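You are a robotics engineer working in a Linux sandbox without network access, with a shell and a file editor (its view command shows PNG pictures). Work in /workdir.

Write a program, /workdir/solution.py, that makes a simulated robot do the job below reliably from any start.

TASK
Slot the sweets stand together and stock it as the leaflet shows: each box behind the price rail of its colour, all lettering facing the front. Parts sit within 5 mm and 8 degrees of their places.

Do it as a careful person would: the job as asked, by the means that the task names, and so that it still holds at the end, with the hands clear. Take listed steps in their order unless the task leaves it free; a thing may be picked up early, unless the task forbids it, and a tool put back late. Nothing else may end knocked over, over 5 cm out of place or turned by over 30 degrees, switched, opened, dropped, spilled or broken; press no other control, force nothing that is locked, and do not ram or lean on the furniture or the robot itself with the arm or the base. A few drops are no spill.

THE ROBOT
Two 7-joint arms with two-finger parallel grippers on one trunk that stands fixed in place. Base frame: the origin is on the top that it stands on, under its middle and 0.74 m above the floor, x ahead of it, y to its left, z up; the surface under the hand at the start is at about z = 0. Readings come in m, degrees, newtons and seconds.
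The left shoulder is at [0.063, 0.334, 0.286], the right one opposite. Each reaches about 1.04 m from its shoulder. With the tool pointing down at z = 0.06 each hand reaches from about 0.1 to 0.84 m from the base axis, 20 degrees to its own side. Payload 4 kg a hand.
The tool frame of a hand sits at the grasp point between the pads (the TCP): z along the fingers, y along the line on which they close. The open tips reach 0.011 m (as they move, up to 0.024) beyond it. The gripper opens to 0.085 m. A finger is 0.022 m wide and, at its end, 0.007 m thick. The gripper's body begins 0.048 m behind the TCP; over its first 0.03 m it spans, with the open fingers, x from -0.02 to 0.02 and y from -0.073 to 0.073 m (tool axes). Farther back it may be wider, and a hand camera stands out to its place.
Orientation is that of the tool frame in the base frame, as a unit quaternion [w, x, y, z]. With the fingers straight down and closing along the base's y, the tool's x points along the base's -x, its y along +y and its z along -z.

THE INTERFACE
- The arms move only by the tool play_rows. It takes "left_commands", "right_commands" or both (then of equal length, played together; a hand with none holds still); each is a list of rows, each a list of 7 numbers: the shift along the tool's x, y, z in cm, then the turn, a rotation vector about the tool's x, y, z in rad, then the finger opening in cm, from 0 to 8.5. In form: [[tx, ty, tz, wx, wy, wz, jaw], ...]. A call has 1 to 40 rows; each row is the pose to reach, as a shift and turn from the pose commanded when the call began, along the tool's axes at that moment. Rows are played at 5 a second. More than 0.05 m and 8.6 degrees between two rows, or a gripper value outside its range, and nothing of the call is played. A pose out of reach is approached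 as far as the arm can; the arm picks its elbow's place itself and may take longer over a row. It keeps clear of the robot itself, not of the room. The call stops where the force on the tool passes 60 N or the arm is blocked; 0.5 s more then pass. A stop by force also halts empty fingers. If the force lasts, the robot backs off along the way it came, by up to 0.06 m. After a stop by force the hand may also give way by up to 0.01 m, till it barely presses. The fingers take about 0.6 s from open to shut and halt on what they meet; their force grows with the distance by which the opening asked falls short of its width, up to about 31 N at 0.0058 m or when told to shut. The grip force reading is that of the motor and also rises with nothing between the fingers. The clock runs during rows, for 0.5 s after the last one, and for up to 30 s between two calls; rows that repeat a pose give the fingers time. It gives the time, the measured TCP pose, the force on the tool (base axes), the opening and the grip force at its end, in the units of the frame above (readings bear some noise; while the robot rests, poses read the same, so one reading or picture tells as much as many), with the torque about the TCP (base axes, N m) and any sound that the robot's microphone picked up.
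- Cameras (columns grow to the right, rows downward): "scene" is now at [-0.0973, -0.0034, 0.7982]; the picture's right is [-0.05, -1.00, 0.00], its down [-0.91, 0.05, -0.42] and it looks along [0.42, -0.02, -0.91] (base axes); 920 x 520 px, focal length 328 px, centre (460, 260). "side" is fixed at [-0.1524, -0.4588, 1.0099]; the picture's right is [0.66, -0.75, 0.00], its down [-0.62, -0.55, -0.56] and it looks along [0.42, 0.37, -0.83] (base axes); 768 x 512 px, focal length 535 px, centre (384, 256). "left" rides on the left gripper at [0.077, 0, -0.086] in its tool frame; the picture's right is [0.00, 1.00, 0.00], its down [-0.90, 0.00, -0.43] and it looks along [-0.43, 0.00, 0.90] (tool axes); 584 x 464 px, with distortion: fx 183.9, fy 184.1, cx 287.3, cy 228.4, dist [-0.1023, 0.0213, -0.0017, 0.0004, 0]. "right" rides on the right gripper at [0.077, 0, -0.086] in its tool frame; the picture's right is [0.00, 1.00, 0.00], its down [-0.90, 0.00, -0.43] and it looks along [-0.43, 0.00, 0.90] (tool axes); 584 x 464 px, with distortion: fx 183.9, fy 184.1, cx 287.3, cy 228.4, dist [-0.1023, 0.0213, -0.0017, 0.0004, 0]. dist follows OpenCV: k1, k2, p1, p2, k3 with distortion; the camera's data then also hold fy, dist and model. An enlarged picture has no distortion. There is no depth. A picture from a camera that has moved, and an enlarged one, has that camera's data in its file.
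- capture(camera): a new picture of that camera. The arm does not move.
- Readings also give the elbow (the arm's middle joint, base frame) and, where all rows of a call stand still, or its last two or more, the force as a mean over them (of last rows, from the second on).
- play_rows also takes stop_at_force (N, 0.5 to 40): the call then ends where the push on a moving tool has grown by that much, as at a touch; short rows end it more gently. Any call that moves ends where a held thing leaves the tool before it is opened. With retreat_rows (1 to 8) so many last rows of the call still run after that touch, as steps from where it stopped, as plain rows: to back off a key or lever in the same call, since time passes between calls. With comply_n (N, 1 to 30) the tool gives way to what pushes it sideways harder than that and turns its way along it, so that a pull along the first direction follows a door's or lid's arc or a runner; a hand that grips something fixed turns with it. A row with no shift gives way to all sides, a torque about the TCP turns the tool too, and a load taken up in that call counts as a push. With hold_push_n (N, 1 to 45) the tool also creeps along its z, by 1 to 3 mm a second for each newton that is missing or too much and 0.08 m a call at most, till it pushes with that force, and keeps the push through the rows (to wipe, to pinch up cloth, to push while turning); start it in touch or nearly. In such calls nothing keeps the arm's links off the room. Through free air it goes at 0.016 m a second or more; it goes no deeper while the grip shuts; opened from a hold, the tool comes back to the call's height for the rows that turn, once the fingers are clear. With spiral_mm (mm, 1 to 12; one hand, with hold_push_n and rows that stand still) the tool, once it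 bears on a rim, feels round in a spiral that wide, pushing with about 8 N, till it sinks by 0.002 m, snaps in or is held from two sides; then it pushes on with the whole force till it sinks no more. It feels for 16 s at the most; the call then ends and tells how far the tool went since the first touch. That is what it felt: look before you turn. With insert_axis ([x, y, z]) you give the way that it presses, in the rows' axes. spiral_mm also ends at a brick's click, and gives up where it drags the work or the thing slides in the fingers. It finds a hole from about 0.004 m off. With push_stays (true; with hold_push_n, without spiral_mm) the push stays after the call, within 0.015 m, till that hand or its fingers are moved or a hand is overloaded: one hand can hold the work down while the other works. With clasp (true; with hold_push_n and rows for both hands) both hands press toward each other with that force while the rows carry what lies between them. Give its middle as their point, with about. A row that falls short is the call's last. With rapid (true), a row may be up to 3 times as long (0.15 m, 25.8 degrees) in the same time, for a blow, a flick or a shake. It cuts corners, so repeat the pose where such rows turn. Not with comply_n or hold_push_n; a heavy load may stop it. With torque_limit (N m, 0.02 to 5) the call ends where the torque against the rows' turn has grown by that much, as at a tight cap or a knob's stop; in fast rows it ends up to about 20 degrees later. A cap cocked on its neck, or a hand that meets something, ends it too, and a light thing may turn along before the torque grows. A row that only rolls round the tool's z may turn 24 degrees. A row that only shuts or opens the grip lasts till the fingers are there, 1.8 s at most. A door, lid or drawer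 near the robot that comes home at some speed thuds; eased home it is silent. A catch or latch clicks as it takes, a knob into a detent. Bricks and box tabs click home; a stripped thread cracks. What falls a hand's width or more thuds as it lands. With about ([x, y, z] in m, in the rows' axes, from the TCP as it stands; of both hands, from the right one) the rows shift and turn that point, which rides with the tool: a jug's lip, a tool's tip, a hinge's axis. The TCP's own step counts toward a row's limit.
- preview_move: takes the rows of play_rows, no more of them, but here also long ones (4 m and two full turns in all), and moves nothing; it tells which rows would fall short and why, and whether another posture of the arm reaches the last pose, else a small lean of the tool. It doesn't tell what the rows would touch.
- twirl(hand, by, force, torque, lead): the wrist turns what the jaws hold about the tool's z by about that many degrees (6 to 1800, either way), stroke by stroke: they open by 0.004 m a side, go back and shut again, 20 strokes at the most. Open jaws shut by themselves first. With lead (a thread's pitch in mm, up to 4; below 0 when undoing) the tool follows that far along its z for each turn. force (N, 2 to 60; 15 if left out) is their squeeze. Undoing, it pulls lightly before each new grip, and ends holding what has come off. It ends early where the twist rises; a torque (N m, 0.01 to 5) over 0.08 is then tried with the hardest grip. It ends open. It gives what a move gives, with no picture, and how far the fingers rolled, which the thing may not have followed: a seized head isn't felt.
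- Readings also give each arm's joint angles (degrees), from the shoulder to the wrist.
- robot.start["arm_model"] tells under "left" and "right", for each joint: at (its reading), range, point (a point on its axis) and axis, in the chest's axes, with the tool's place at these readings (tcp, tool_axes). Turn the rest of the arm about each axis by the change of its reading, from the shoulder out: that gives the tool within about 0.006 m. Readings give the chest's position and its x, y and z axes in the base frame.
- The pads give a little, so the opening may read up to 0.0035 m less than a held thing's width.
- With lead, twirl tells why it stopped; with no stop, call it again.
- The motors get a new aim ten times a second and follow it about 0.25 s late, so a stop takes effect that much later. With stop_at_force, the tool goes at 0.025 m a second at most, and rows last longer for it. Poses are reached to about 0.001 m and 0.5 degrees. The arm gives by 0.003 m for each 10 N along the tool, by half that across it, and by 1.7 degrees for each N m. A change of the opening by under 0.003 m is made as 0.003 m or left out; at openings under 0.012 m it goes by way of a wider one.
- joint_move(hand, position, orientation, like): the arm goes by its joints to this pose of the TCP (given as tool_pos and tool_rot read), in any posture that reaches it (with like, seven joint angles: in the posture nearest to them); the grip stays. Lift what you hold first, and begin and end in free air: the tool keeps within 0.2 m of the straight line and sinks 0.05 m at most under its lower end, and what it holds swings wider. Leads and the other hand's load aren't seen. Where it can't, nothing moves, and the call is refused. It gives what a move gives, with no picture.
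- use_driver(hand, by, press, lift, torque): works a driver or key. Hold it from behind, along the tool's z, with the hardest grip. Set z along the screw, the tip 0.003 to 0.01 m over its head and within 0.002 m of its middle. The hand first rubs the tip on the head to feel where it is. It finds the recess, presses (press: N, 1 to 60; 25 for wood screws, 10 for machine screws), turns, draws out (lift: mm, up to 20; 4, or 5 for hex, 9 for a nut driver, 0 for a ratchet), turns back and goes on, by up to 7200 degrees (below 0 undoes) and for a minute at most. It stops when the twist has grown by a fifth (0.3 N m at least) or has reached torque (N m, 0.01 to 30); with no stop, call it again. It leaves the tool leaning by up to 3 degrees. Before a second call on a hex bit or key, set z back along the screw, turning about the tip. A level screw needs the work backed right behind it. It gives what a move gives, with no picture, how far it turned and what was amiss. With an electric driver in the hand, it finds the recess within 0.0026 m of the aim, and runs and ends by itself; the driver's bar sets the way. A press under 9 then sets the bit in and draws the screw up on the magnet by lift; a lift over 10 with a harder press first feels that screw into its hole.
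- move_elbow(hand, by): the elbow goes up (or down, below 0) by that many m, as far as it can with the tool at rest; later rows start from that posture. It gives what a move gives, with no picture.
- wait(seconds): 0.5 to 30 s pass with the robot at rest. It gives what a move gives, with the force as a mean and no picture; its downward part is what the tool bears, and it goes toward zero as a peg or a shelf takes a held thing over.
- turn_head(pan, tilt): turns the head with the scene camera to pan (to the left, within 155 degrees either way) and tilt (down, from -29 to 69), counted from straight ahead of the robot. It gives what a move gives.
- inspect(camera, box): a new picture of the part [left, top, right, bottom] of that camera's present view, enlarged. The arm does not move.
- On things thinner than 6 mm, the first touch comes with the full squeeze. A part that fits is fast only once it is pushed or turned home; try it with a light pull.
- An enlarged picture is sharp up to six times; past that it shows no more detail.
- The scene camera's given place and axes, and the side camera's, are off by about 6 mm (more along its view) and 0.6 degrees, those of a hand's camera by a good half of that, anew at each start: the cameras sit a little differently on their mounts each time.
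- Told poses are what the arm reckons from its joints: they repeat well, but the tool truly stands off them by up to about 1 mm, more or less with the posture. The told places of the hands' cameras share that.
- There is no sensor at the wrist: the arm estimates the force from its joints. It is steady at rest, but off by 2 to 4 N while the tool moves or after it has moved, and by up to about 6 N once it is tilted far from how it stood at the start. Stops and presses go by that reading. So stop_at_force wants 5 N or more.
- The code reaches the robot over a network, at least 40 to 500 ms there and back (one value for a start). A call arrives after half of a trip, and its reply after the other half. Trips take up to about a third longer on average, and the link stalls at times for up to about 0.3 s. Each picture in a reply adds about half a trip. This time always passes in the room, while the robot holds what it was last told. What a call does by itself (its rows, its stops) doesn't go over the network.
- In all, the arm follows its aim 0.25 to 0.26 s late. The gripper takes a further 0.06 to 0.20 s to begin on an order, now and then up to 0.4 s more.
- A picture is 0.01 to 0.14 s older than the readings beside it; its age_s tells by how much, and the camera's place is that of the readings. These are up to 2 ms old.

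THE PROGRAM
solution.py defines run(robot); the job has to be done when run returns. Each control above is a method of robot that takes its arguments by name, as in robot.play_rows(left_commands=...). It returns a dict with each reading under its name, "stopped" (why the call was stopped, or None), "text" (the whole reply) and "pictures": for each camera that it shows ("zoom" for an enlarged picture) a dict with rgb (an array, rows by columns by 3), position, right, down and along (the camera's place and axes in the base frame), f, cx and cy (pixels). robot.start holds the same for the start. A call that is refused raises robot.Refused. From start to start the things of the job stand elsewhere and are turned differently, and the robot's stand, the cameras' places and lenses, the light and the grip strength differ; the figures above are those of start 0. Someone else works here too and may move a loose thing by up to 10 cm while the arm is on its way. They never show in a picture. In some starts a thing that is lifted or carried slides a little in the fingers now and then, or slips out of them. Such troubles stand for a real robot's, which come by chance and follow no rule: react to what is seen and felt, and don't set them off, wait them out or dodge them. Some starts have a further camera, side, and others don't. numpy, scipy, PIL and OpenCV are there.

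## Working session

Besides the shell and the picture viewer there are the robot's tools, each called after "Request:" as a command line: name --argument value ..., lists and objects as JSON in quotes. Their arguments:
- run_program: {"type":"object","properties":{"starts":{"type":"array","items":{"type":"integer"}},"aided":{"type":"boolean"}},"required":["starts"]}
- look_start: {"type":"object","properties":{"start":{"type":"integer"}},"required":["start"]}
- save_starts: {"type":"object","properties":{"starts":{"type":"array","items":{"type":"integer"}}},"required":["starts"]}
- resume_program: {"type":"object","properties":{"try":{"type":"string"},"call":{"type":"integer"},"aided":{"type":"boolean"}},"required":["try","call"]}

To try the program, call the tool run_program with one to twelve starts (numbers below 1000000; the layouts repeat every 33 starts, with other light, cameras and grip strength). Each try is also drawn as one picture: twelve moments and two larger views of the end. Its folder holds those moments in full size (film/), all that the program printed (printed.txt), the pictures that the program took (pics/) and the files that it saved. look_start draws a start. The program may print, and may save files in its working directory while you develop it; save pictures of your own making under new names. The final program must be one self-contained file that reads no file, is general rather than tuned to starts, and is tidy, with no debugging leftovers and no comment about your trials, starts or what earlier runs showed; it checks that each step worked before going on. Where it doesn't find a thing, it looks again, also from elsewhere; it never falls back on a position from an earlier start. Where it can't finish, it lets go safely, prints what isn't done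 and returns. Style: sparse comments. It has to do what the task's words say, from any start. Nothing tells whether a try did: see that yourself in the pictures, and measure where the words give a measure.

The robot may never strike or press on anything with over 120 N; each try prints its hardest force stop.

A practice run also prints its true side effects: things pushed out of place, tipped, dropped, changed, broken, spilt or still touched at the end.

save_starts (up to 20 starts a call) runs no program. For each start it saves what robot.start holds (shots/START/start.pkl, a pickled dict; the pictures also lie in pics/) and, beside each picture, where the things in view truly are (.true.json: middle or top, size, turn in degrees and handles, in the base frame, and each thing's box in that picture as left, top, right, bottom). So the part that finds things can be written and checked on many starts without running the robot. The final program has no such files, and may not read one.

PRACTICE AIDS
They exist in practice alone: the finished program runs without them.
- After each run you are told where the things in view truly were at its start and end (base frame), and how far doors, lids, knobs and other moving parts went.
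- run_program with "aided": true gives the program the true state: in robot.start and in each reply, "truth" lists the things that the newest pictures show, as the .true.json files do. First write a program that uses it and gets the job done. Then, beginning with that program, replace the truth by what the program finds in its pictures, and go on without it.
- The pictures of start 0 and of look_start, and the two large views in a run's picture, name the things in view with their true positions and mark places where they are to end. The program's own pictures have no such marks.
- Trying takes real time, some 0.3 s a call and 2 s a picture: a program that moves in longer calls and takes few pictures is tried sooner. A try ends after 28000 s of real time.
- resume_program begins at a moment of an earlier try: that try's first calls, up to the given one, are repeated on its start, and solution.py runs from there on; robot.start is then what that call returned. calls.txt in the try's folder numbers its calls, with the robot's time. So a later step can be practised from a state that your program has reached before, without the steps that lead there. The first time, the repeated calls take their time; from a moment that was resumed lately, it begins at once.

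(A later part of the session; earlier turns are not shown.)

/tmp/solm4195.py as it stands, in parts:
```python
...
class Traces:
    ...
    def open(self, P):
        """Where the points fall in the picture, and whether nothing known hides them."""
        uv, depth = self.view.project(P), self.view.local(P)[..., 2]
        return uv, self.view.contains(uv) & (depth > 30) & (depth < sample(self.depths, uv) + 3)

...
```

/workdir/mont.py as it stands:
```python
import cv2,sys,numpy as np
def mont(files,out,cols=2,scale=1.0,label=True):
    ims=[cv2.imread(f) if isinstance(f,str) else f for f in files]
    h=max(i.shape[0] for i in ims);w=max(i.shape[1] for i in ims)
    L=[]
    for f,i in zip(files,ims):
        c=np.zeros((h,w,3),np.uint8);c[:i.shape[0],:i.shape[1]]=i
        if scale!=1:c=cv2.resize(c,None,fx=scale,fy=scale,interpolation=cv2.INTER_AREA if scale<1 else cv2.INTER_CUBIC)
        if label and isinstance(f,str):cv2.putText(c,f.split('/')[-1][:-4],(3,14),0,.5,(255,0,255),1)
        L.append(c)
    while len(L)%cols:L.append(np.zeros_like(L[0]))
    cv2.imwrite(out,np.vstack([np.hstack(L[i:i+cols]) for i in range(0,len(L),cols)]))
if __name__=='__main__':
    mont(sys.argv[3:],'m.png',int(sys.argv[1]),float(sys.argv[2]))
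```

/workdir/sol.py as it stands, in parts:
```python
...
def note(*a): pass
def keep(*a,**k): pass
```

View /workdir/m0.png

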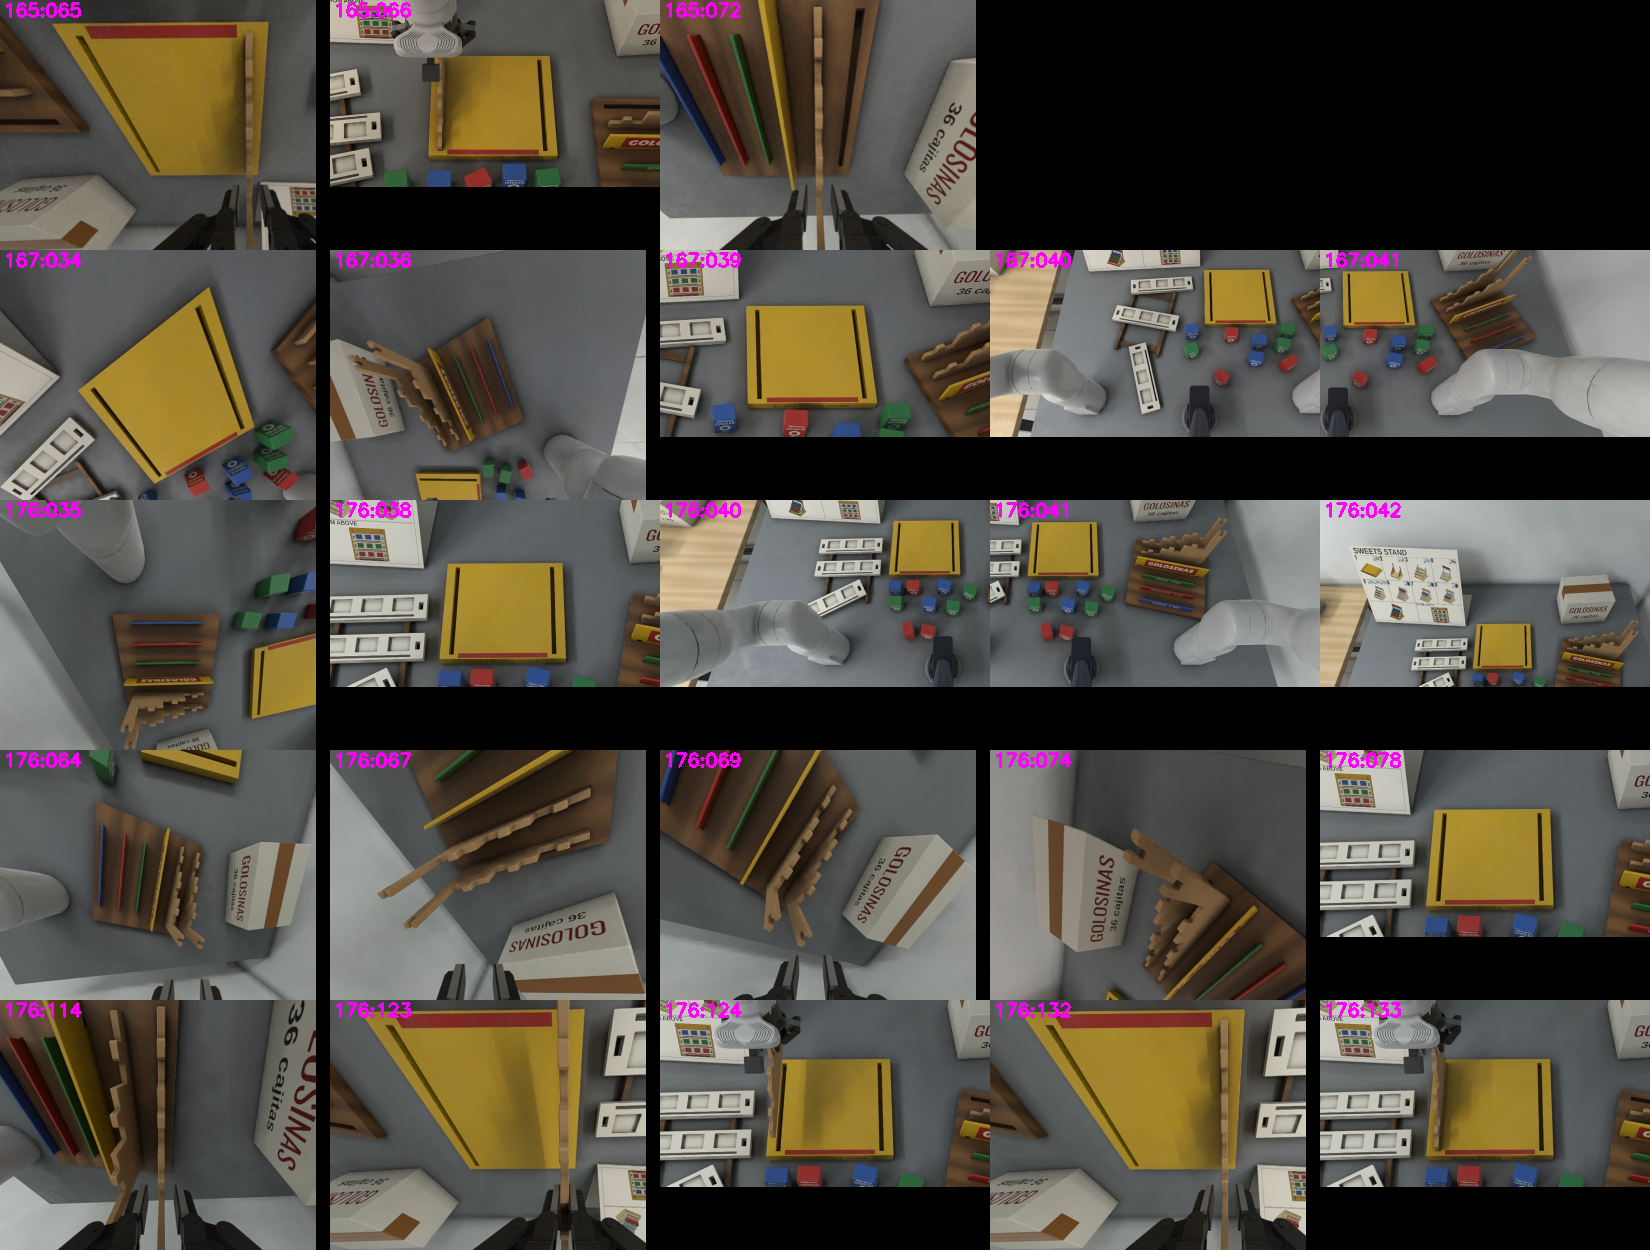

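View /workdir/m1.png

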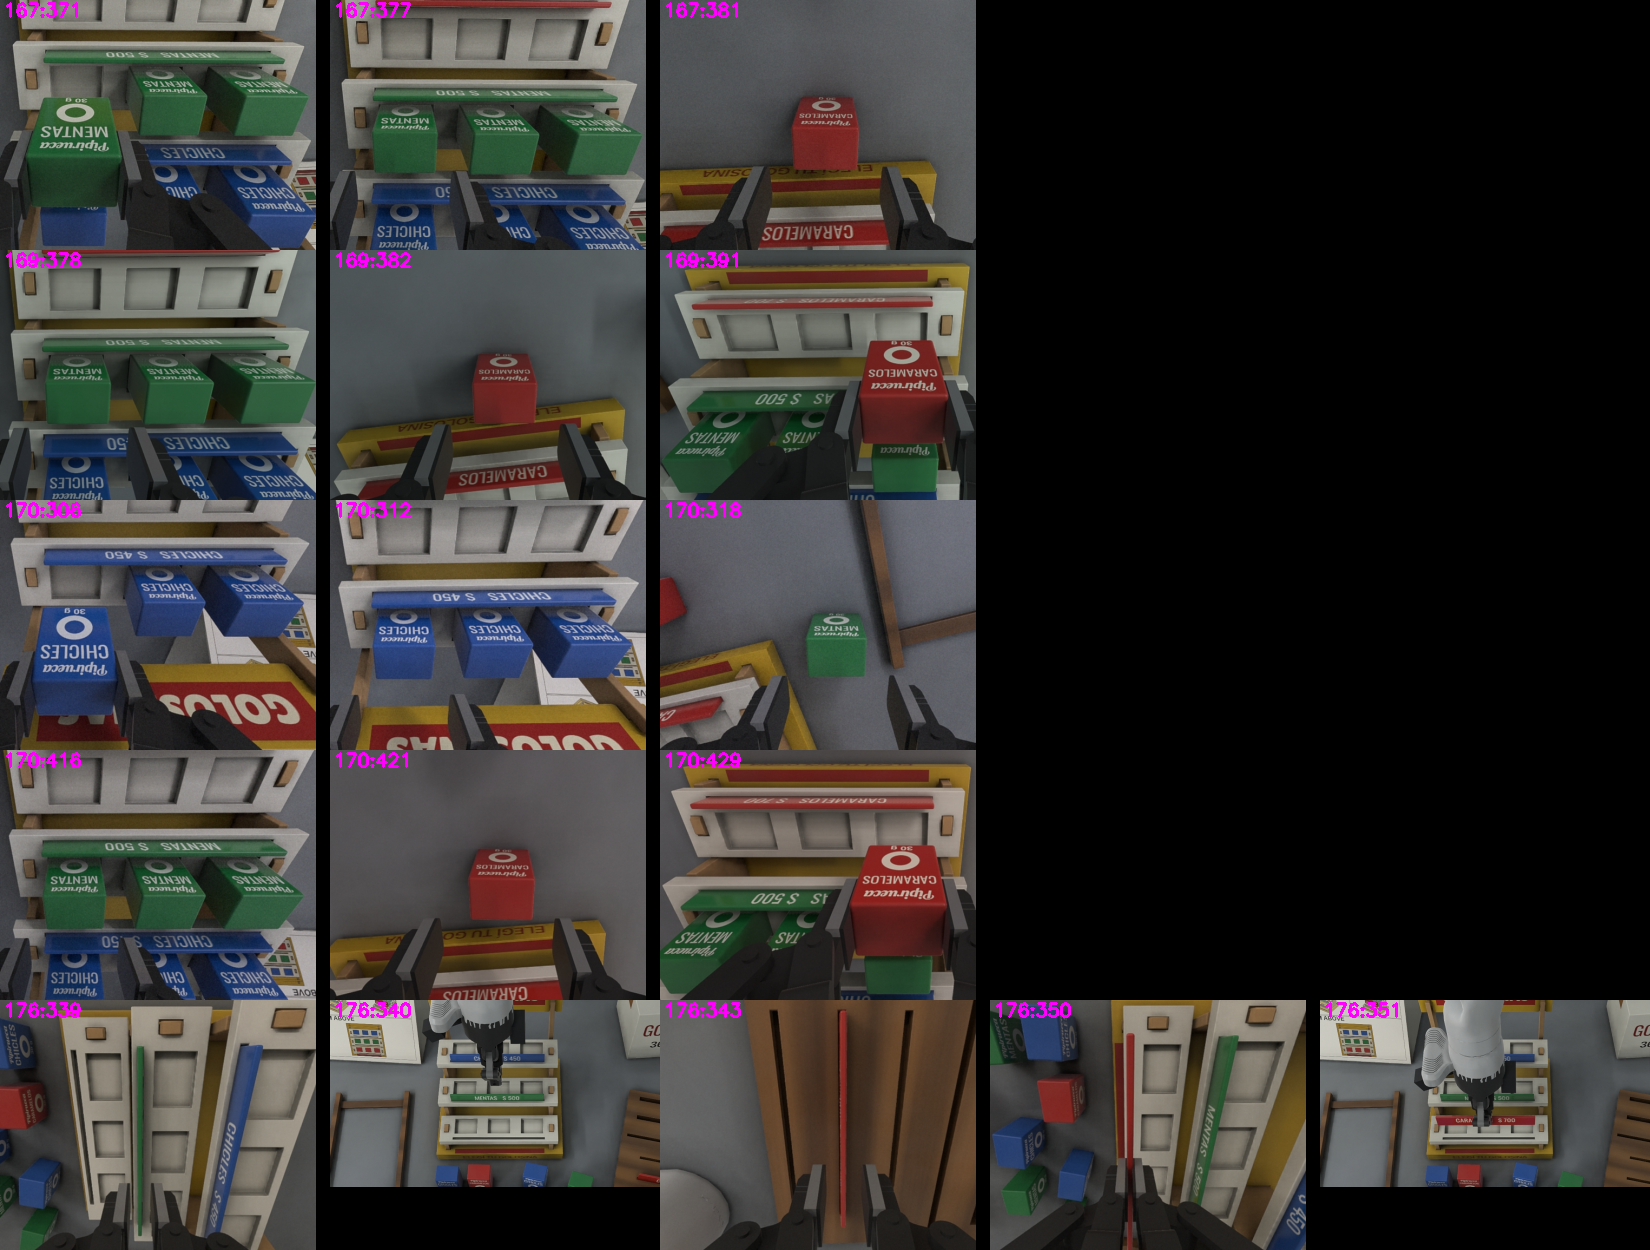

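```bash
cd /workdir && cat > epi.py <<'E'
import sys,glob,cv2,numpy as np
from mont import mont
def pics(s,a,b,n):
    d=glob.glob(f'runs/*_start{s}')[-1]
    calls=[int(l.split()[0]) for l in open(d+'/calls.txt') if l.split()[3]=='inspect']
    fs=sorted(glob.glob(d+'/pics/*zoom.png'),key=lambda f:int(f.split('/')[-1].split('_')[0]))
    assert len(calls)==len(fs),(len(calls),len(fs))
    out=[]
    for c_,f in [(c,f) for c,f in zip(calls,fs) if a<=c<=b][:n]:
        im=cv2.imread(f); k=min(300/im.shape[1],230/im.shape[0]); im=cv2.resize(im,None,fx=k,fy=k,interpolation=cv2.INTER_AREA)
        c=np.zeros((230,300,3),np.uint8); c[:im.shape[0],:im.shape[1]]=im
        cv2.putText(c,f'{s}:{c_}',(3,16),0,.6,(255,0,255),2); out.append(c)
    return out+[np.zeros((230,300,3),np.uint8)]*(n-len(out))
ims=[]
for spec in sys.argv[2:]:
    s,a,b=map(int,spec.split(':')); ims+=pics(s,a,b,6)
mont(ims,sys.argv[1],6,1)
E
python3 epi.py m0.png 165:58:90 165:84:114 167:34:62 176:34:62 176:62:90 176:114:141; python3 epi.py m1.png 167:366:385 169:376:402 170:299:326 170:414:443 176:338:366
```

```text
(no output)
```

View /workdir/m0.png

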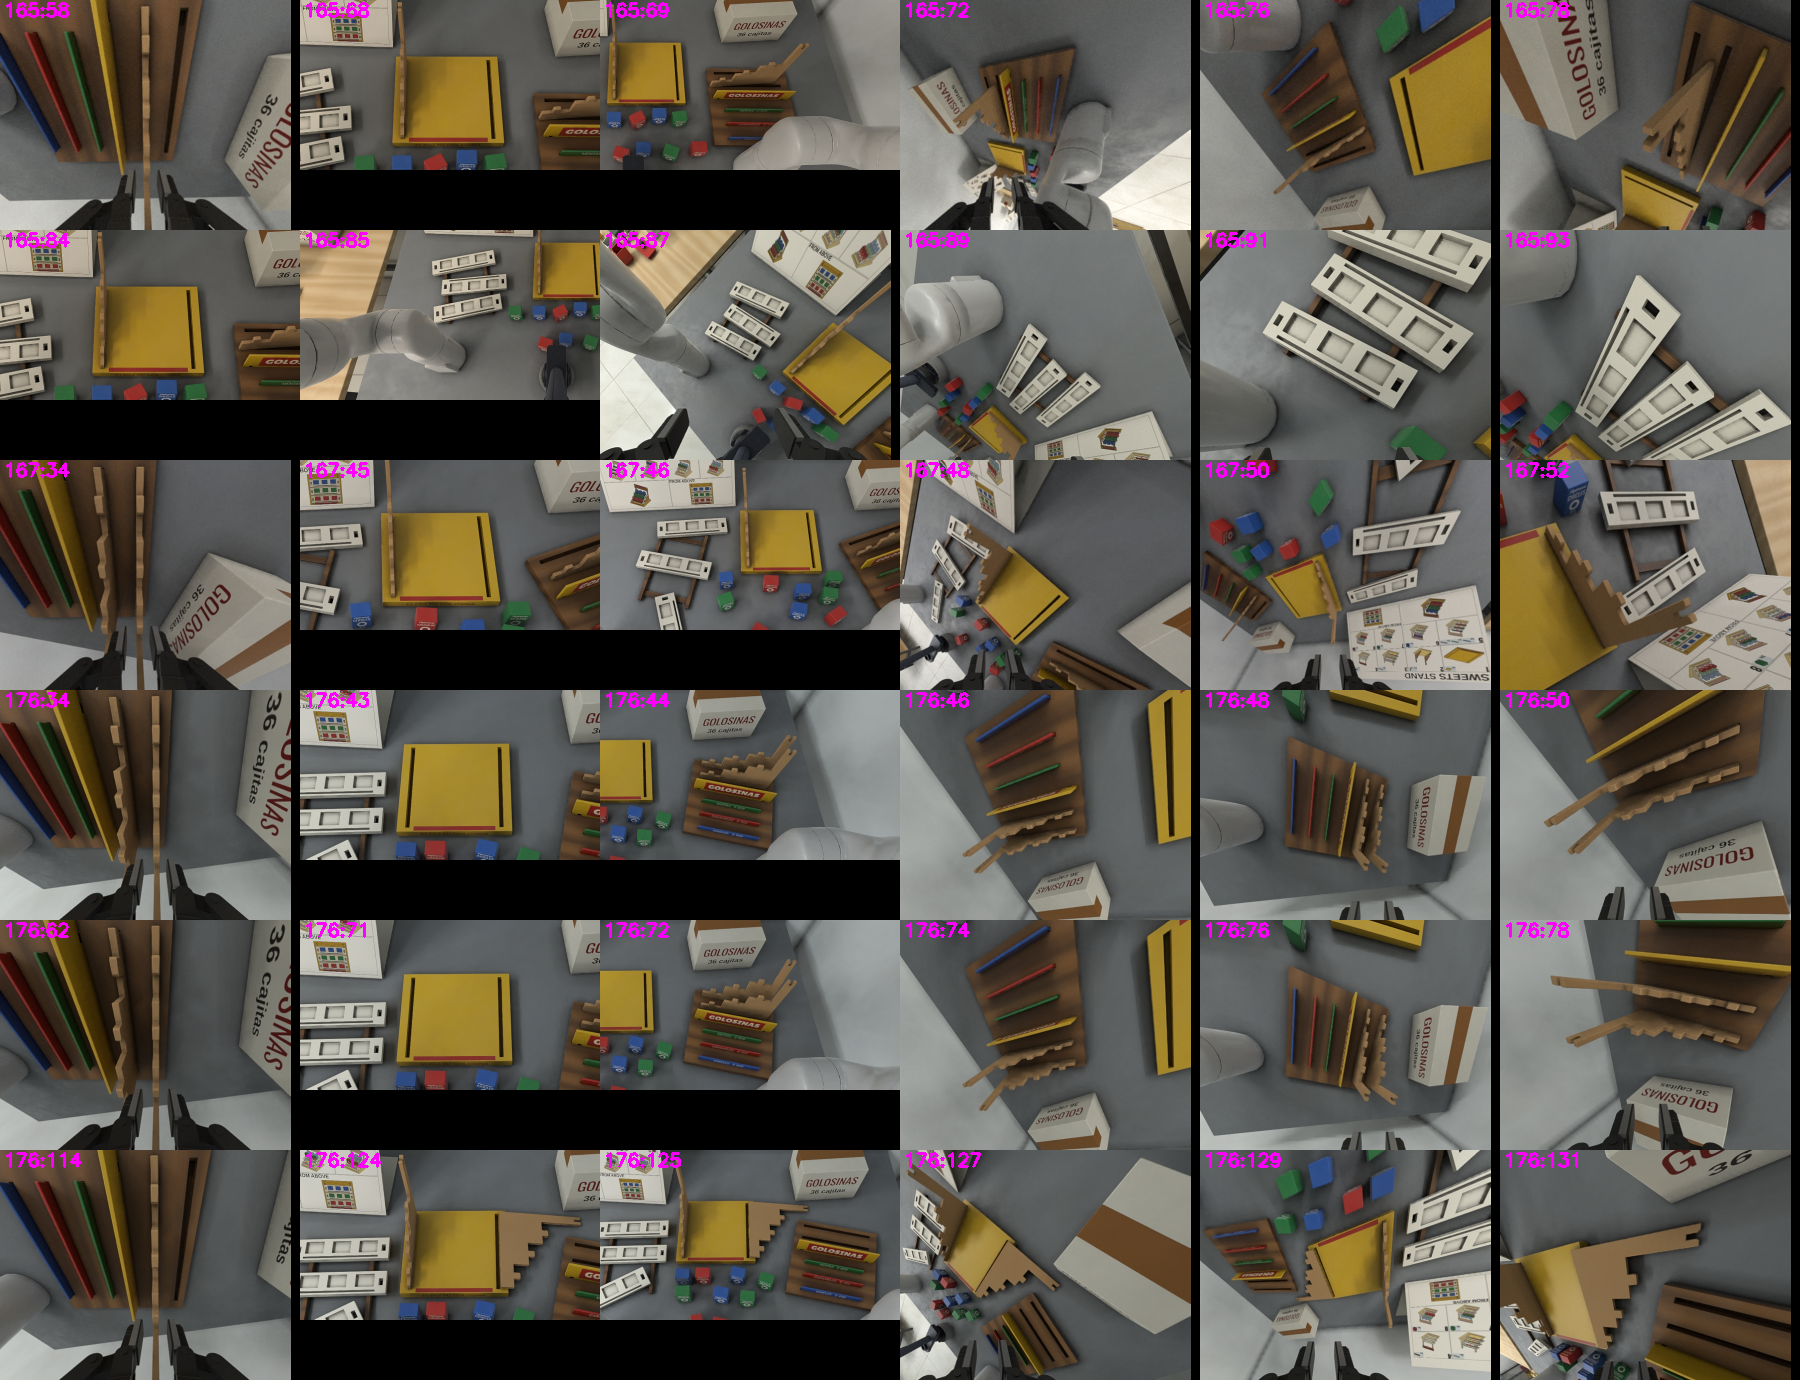

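View /workdir/m1.png

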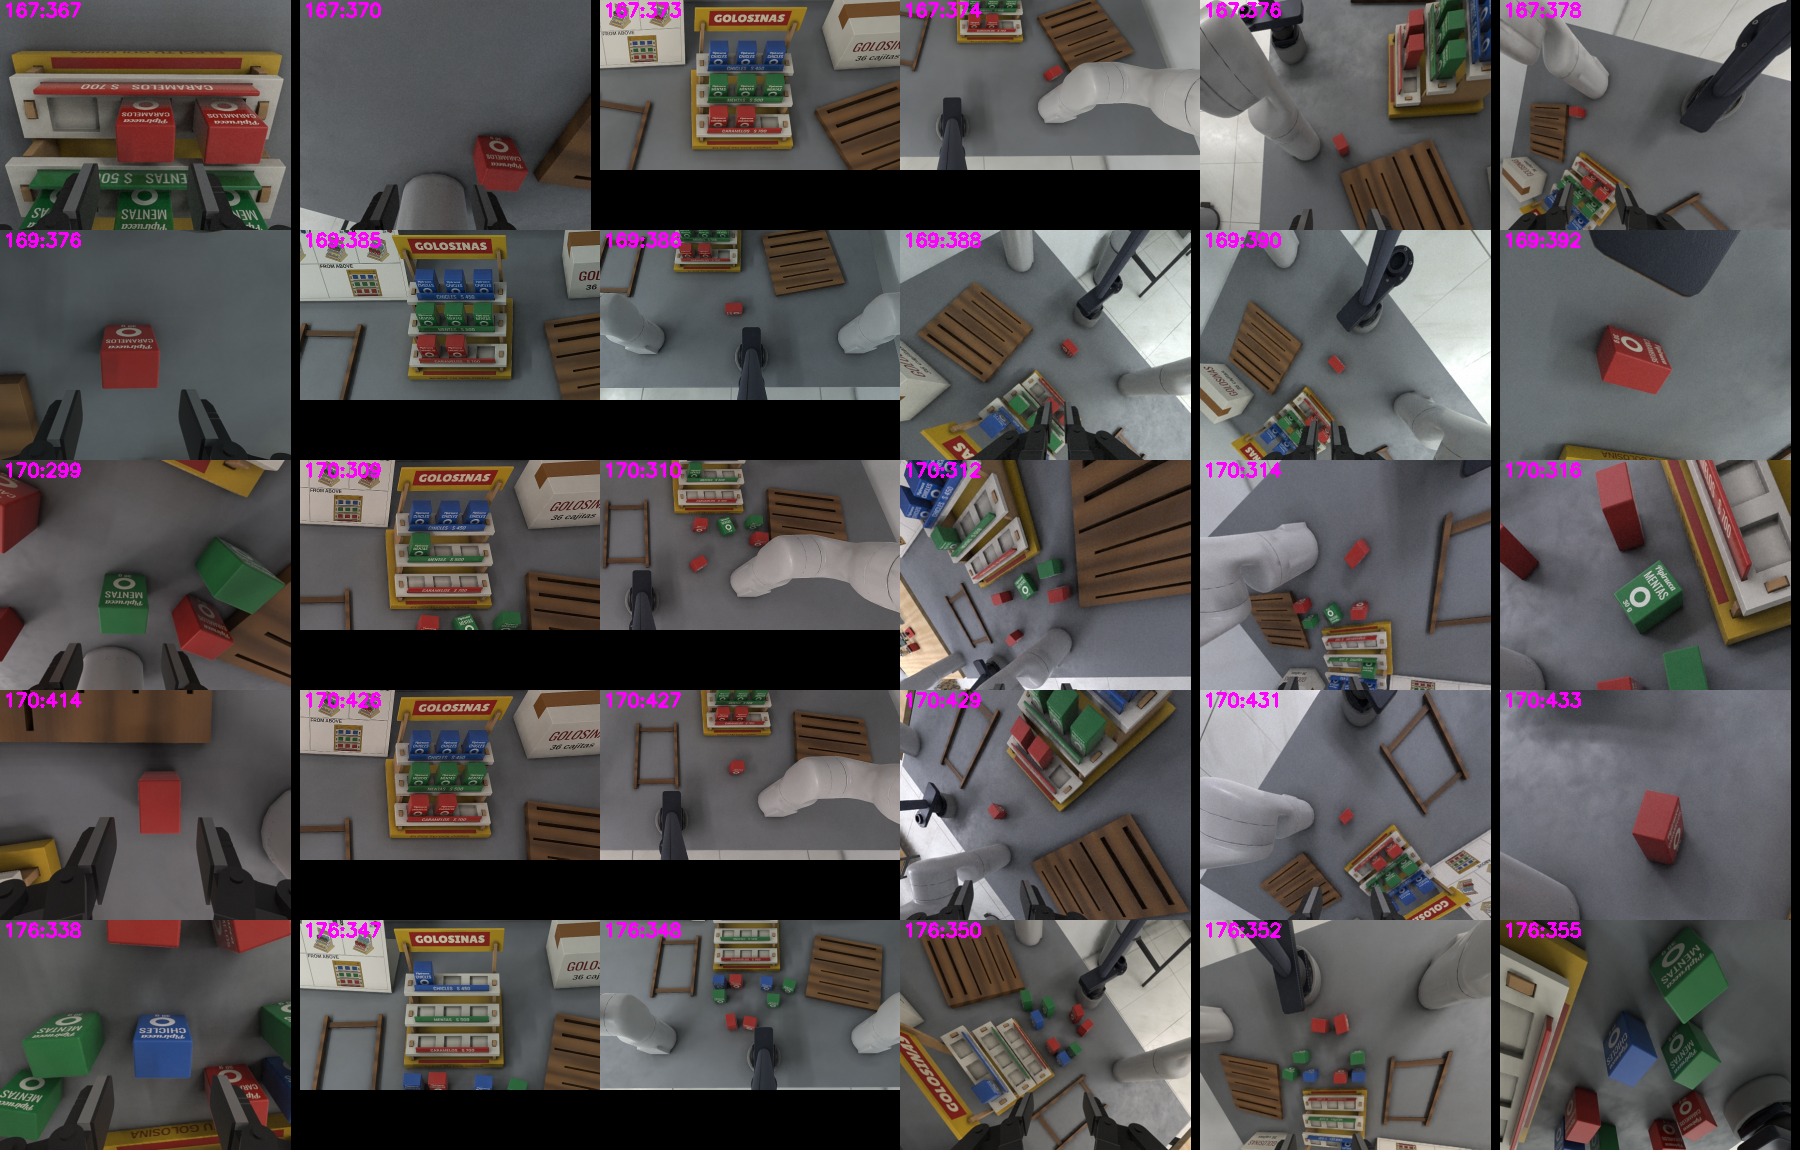

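```bash
cd /workdir && for d in runs/023_*; do cmp -s solution.py $d/solution.py && echo -n "same " || echo -n "DIFF "; done; echo; grep -c "note(\|keep(\|#D\|traceback\|open(\|truth" solution.py
```

```text
same same same same same same same same same same same same 
0
```

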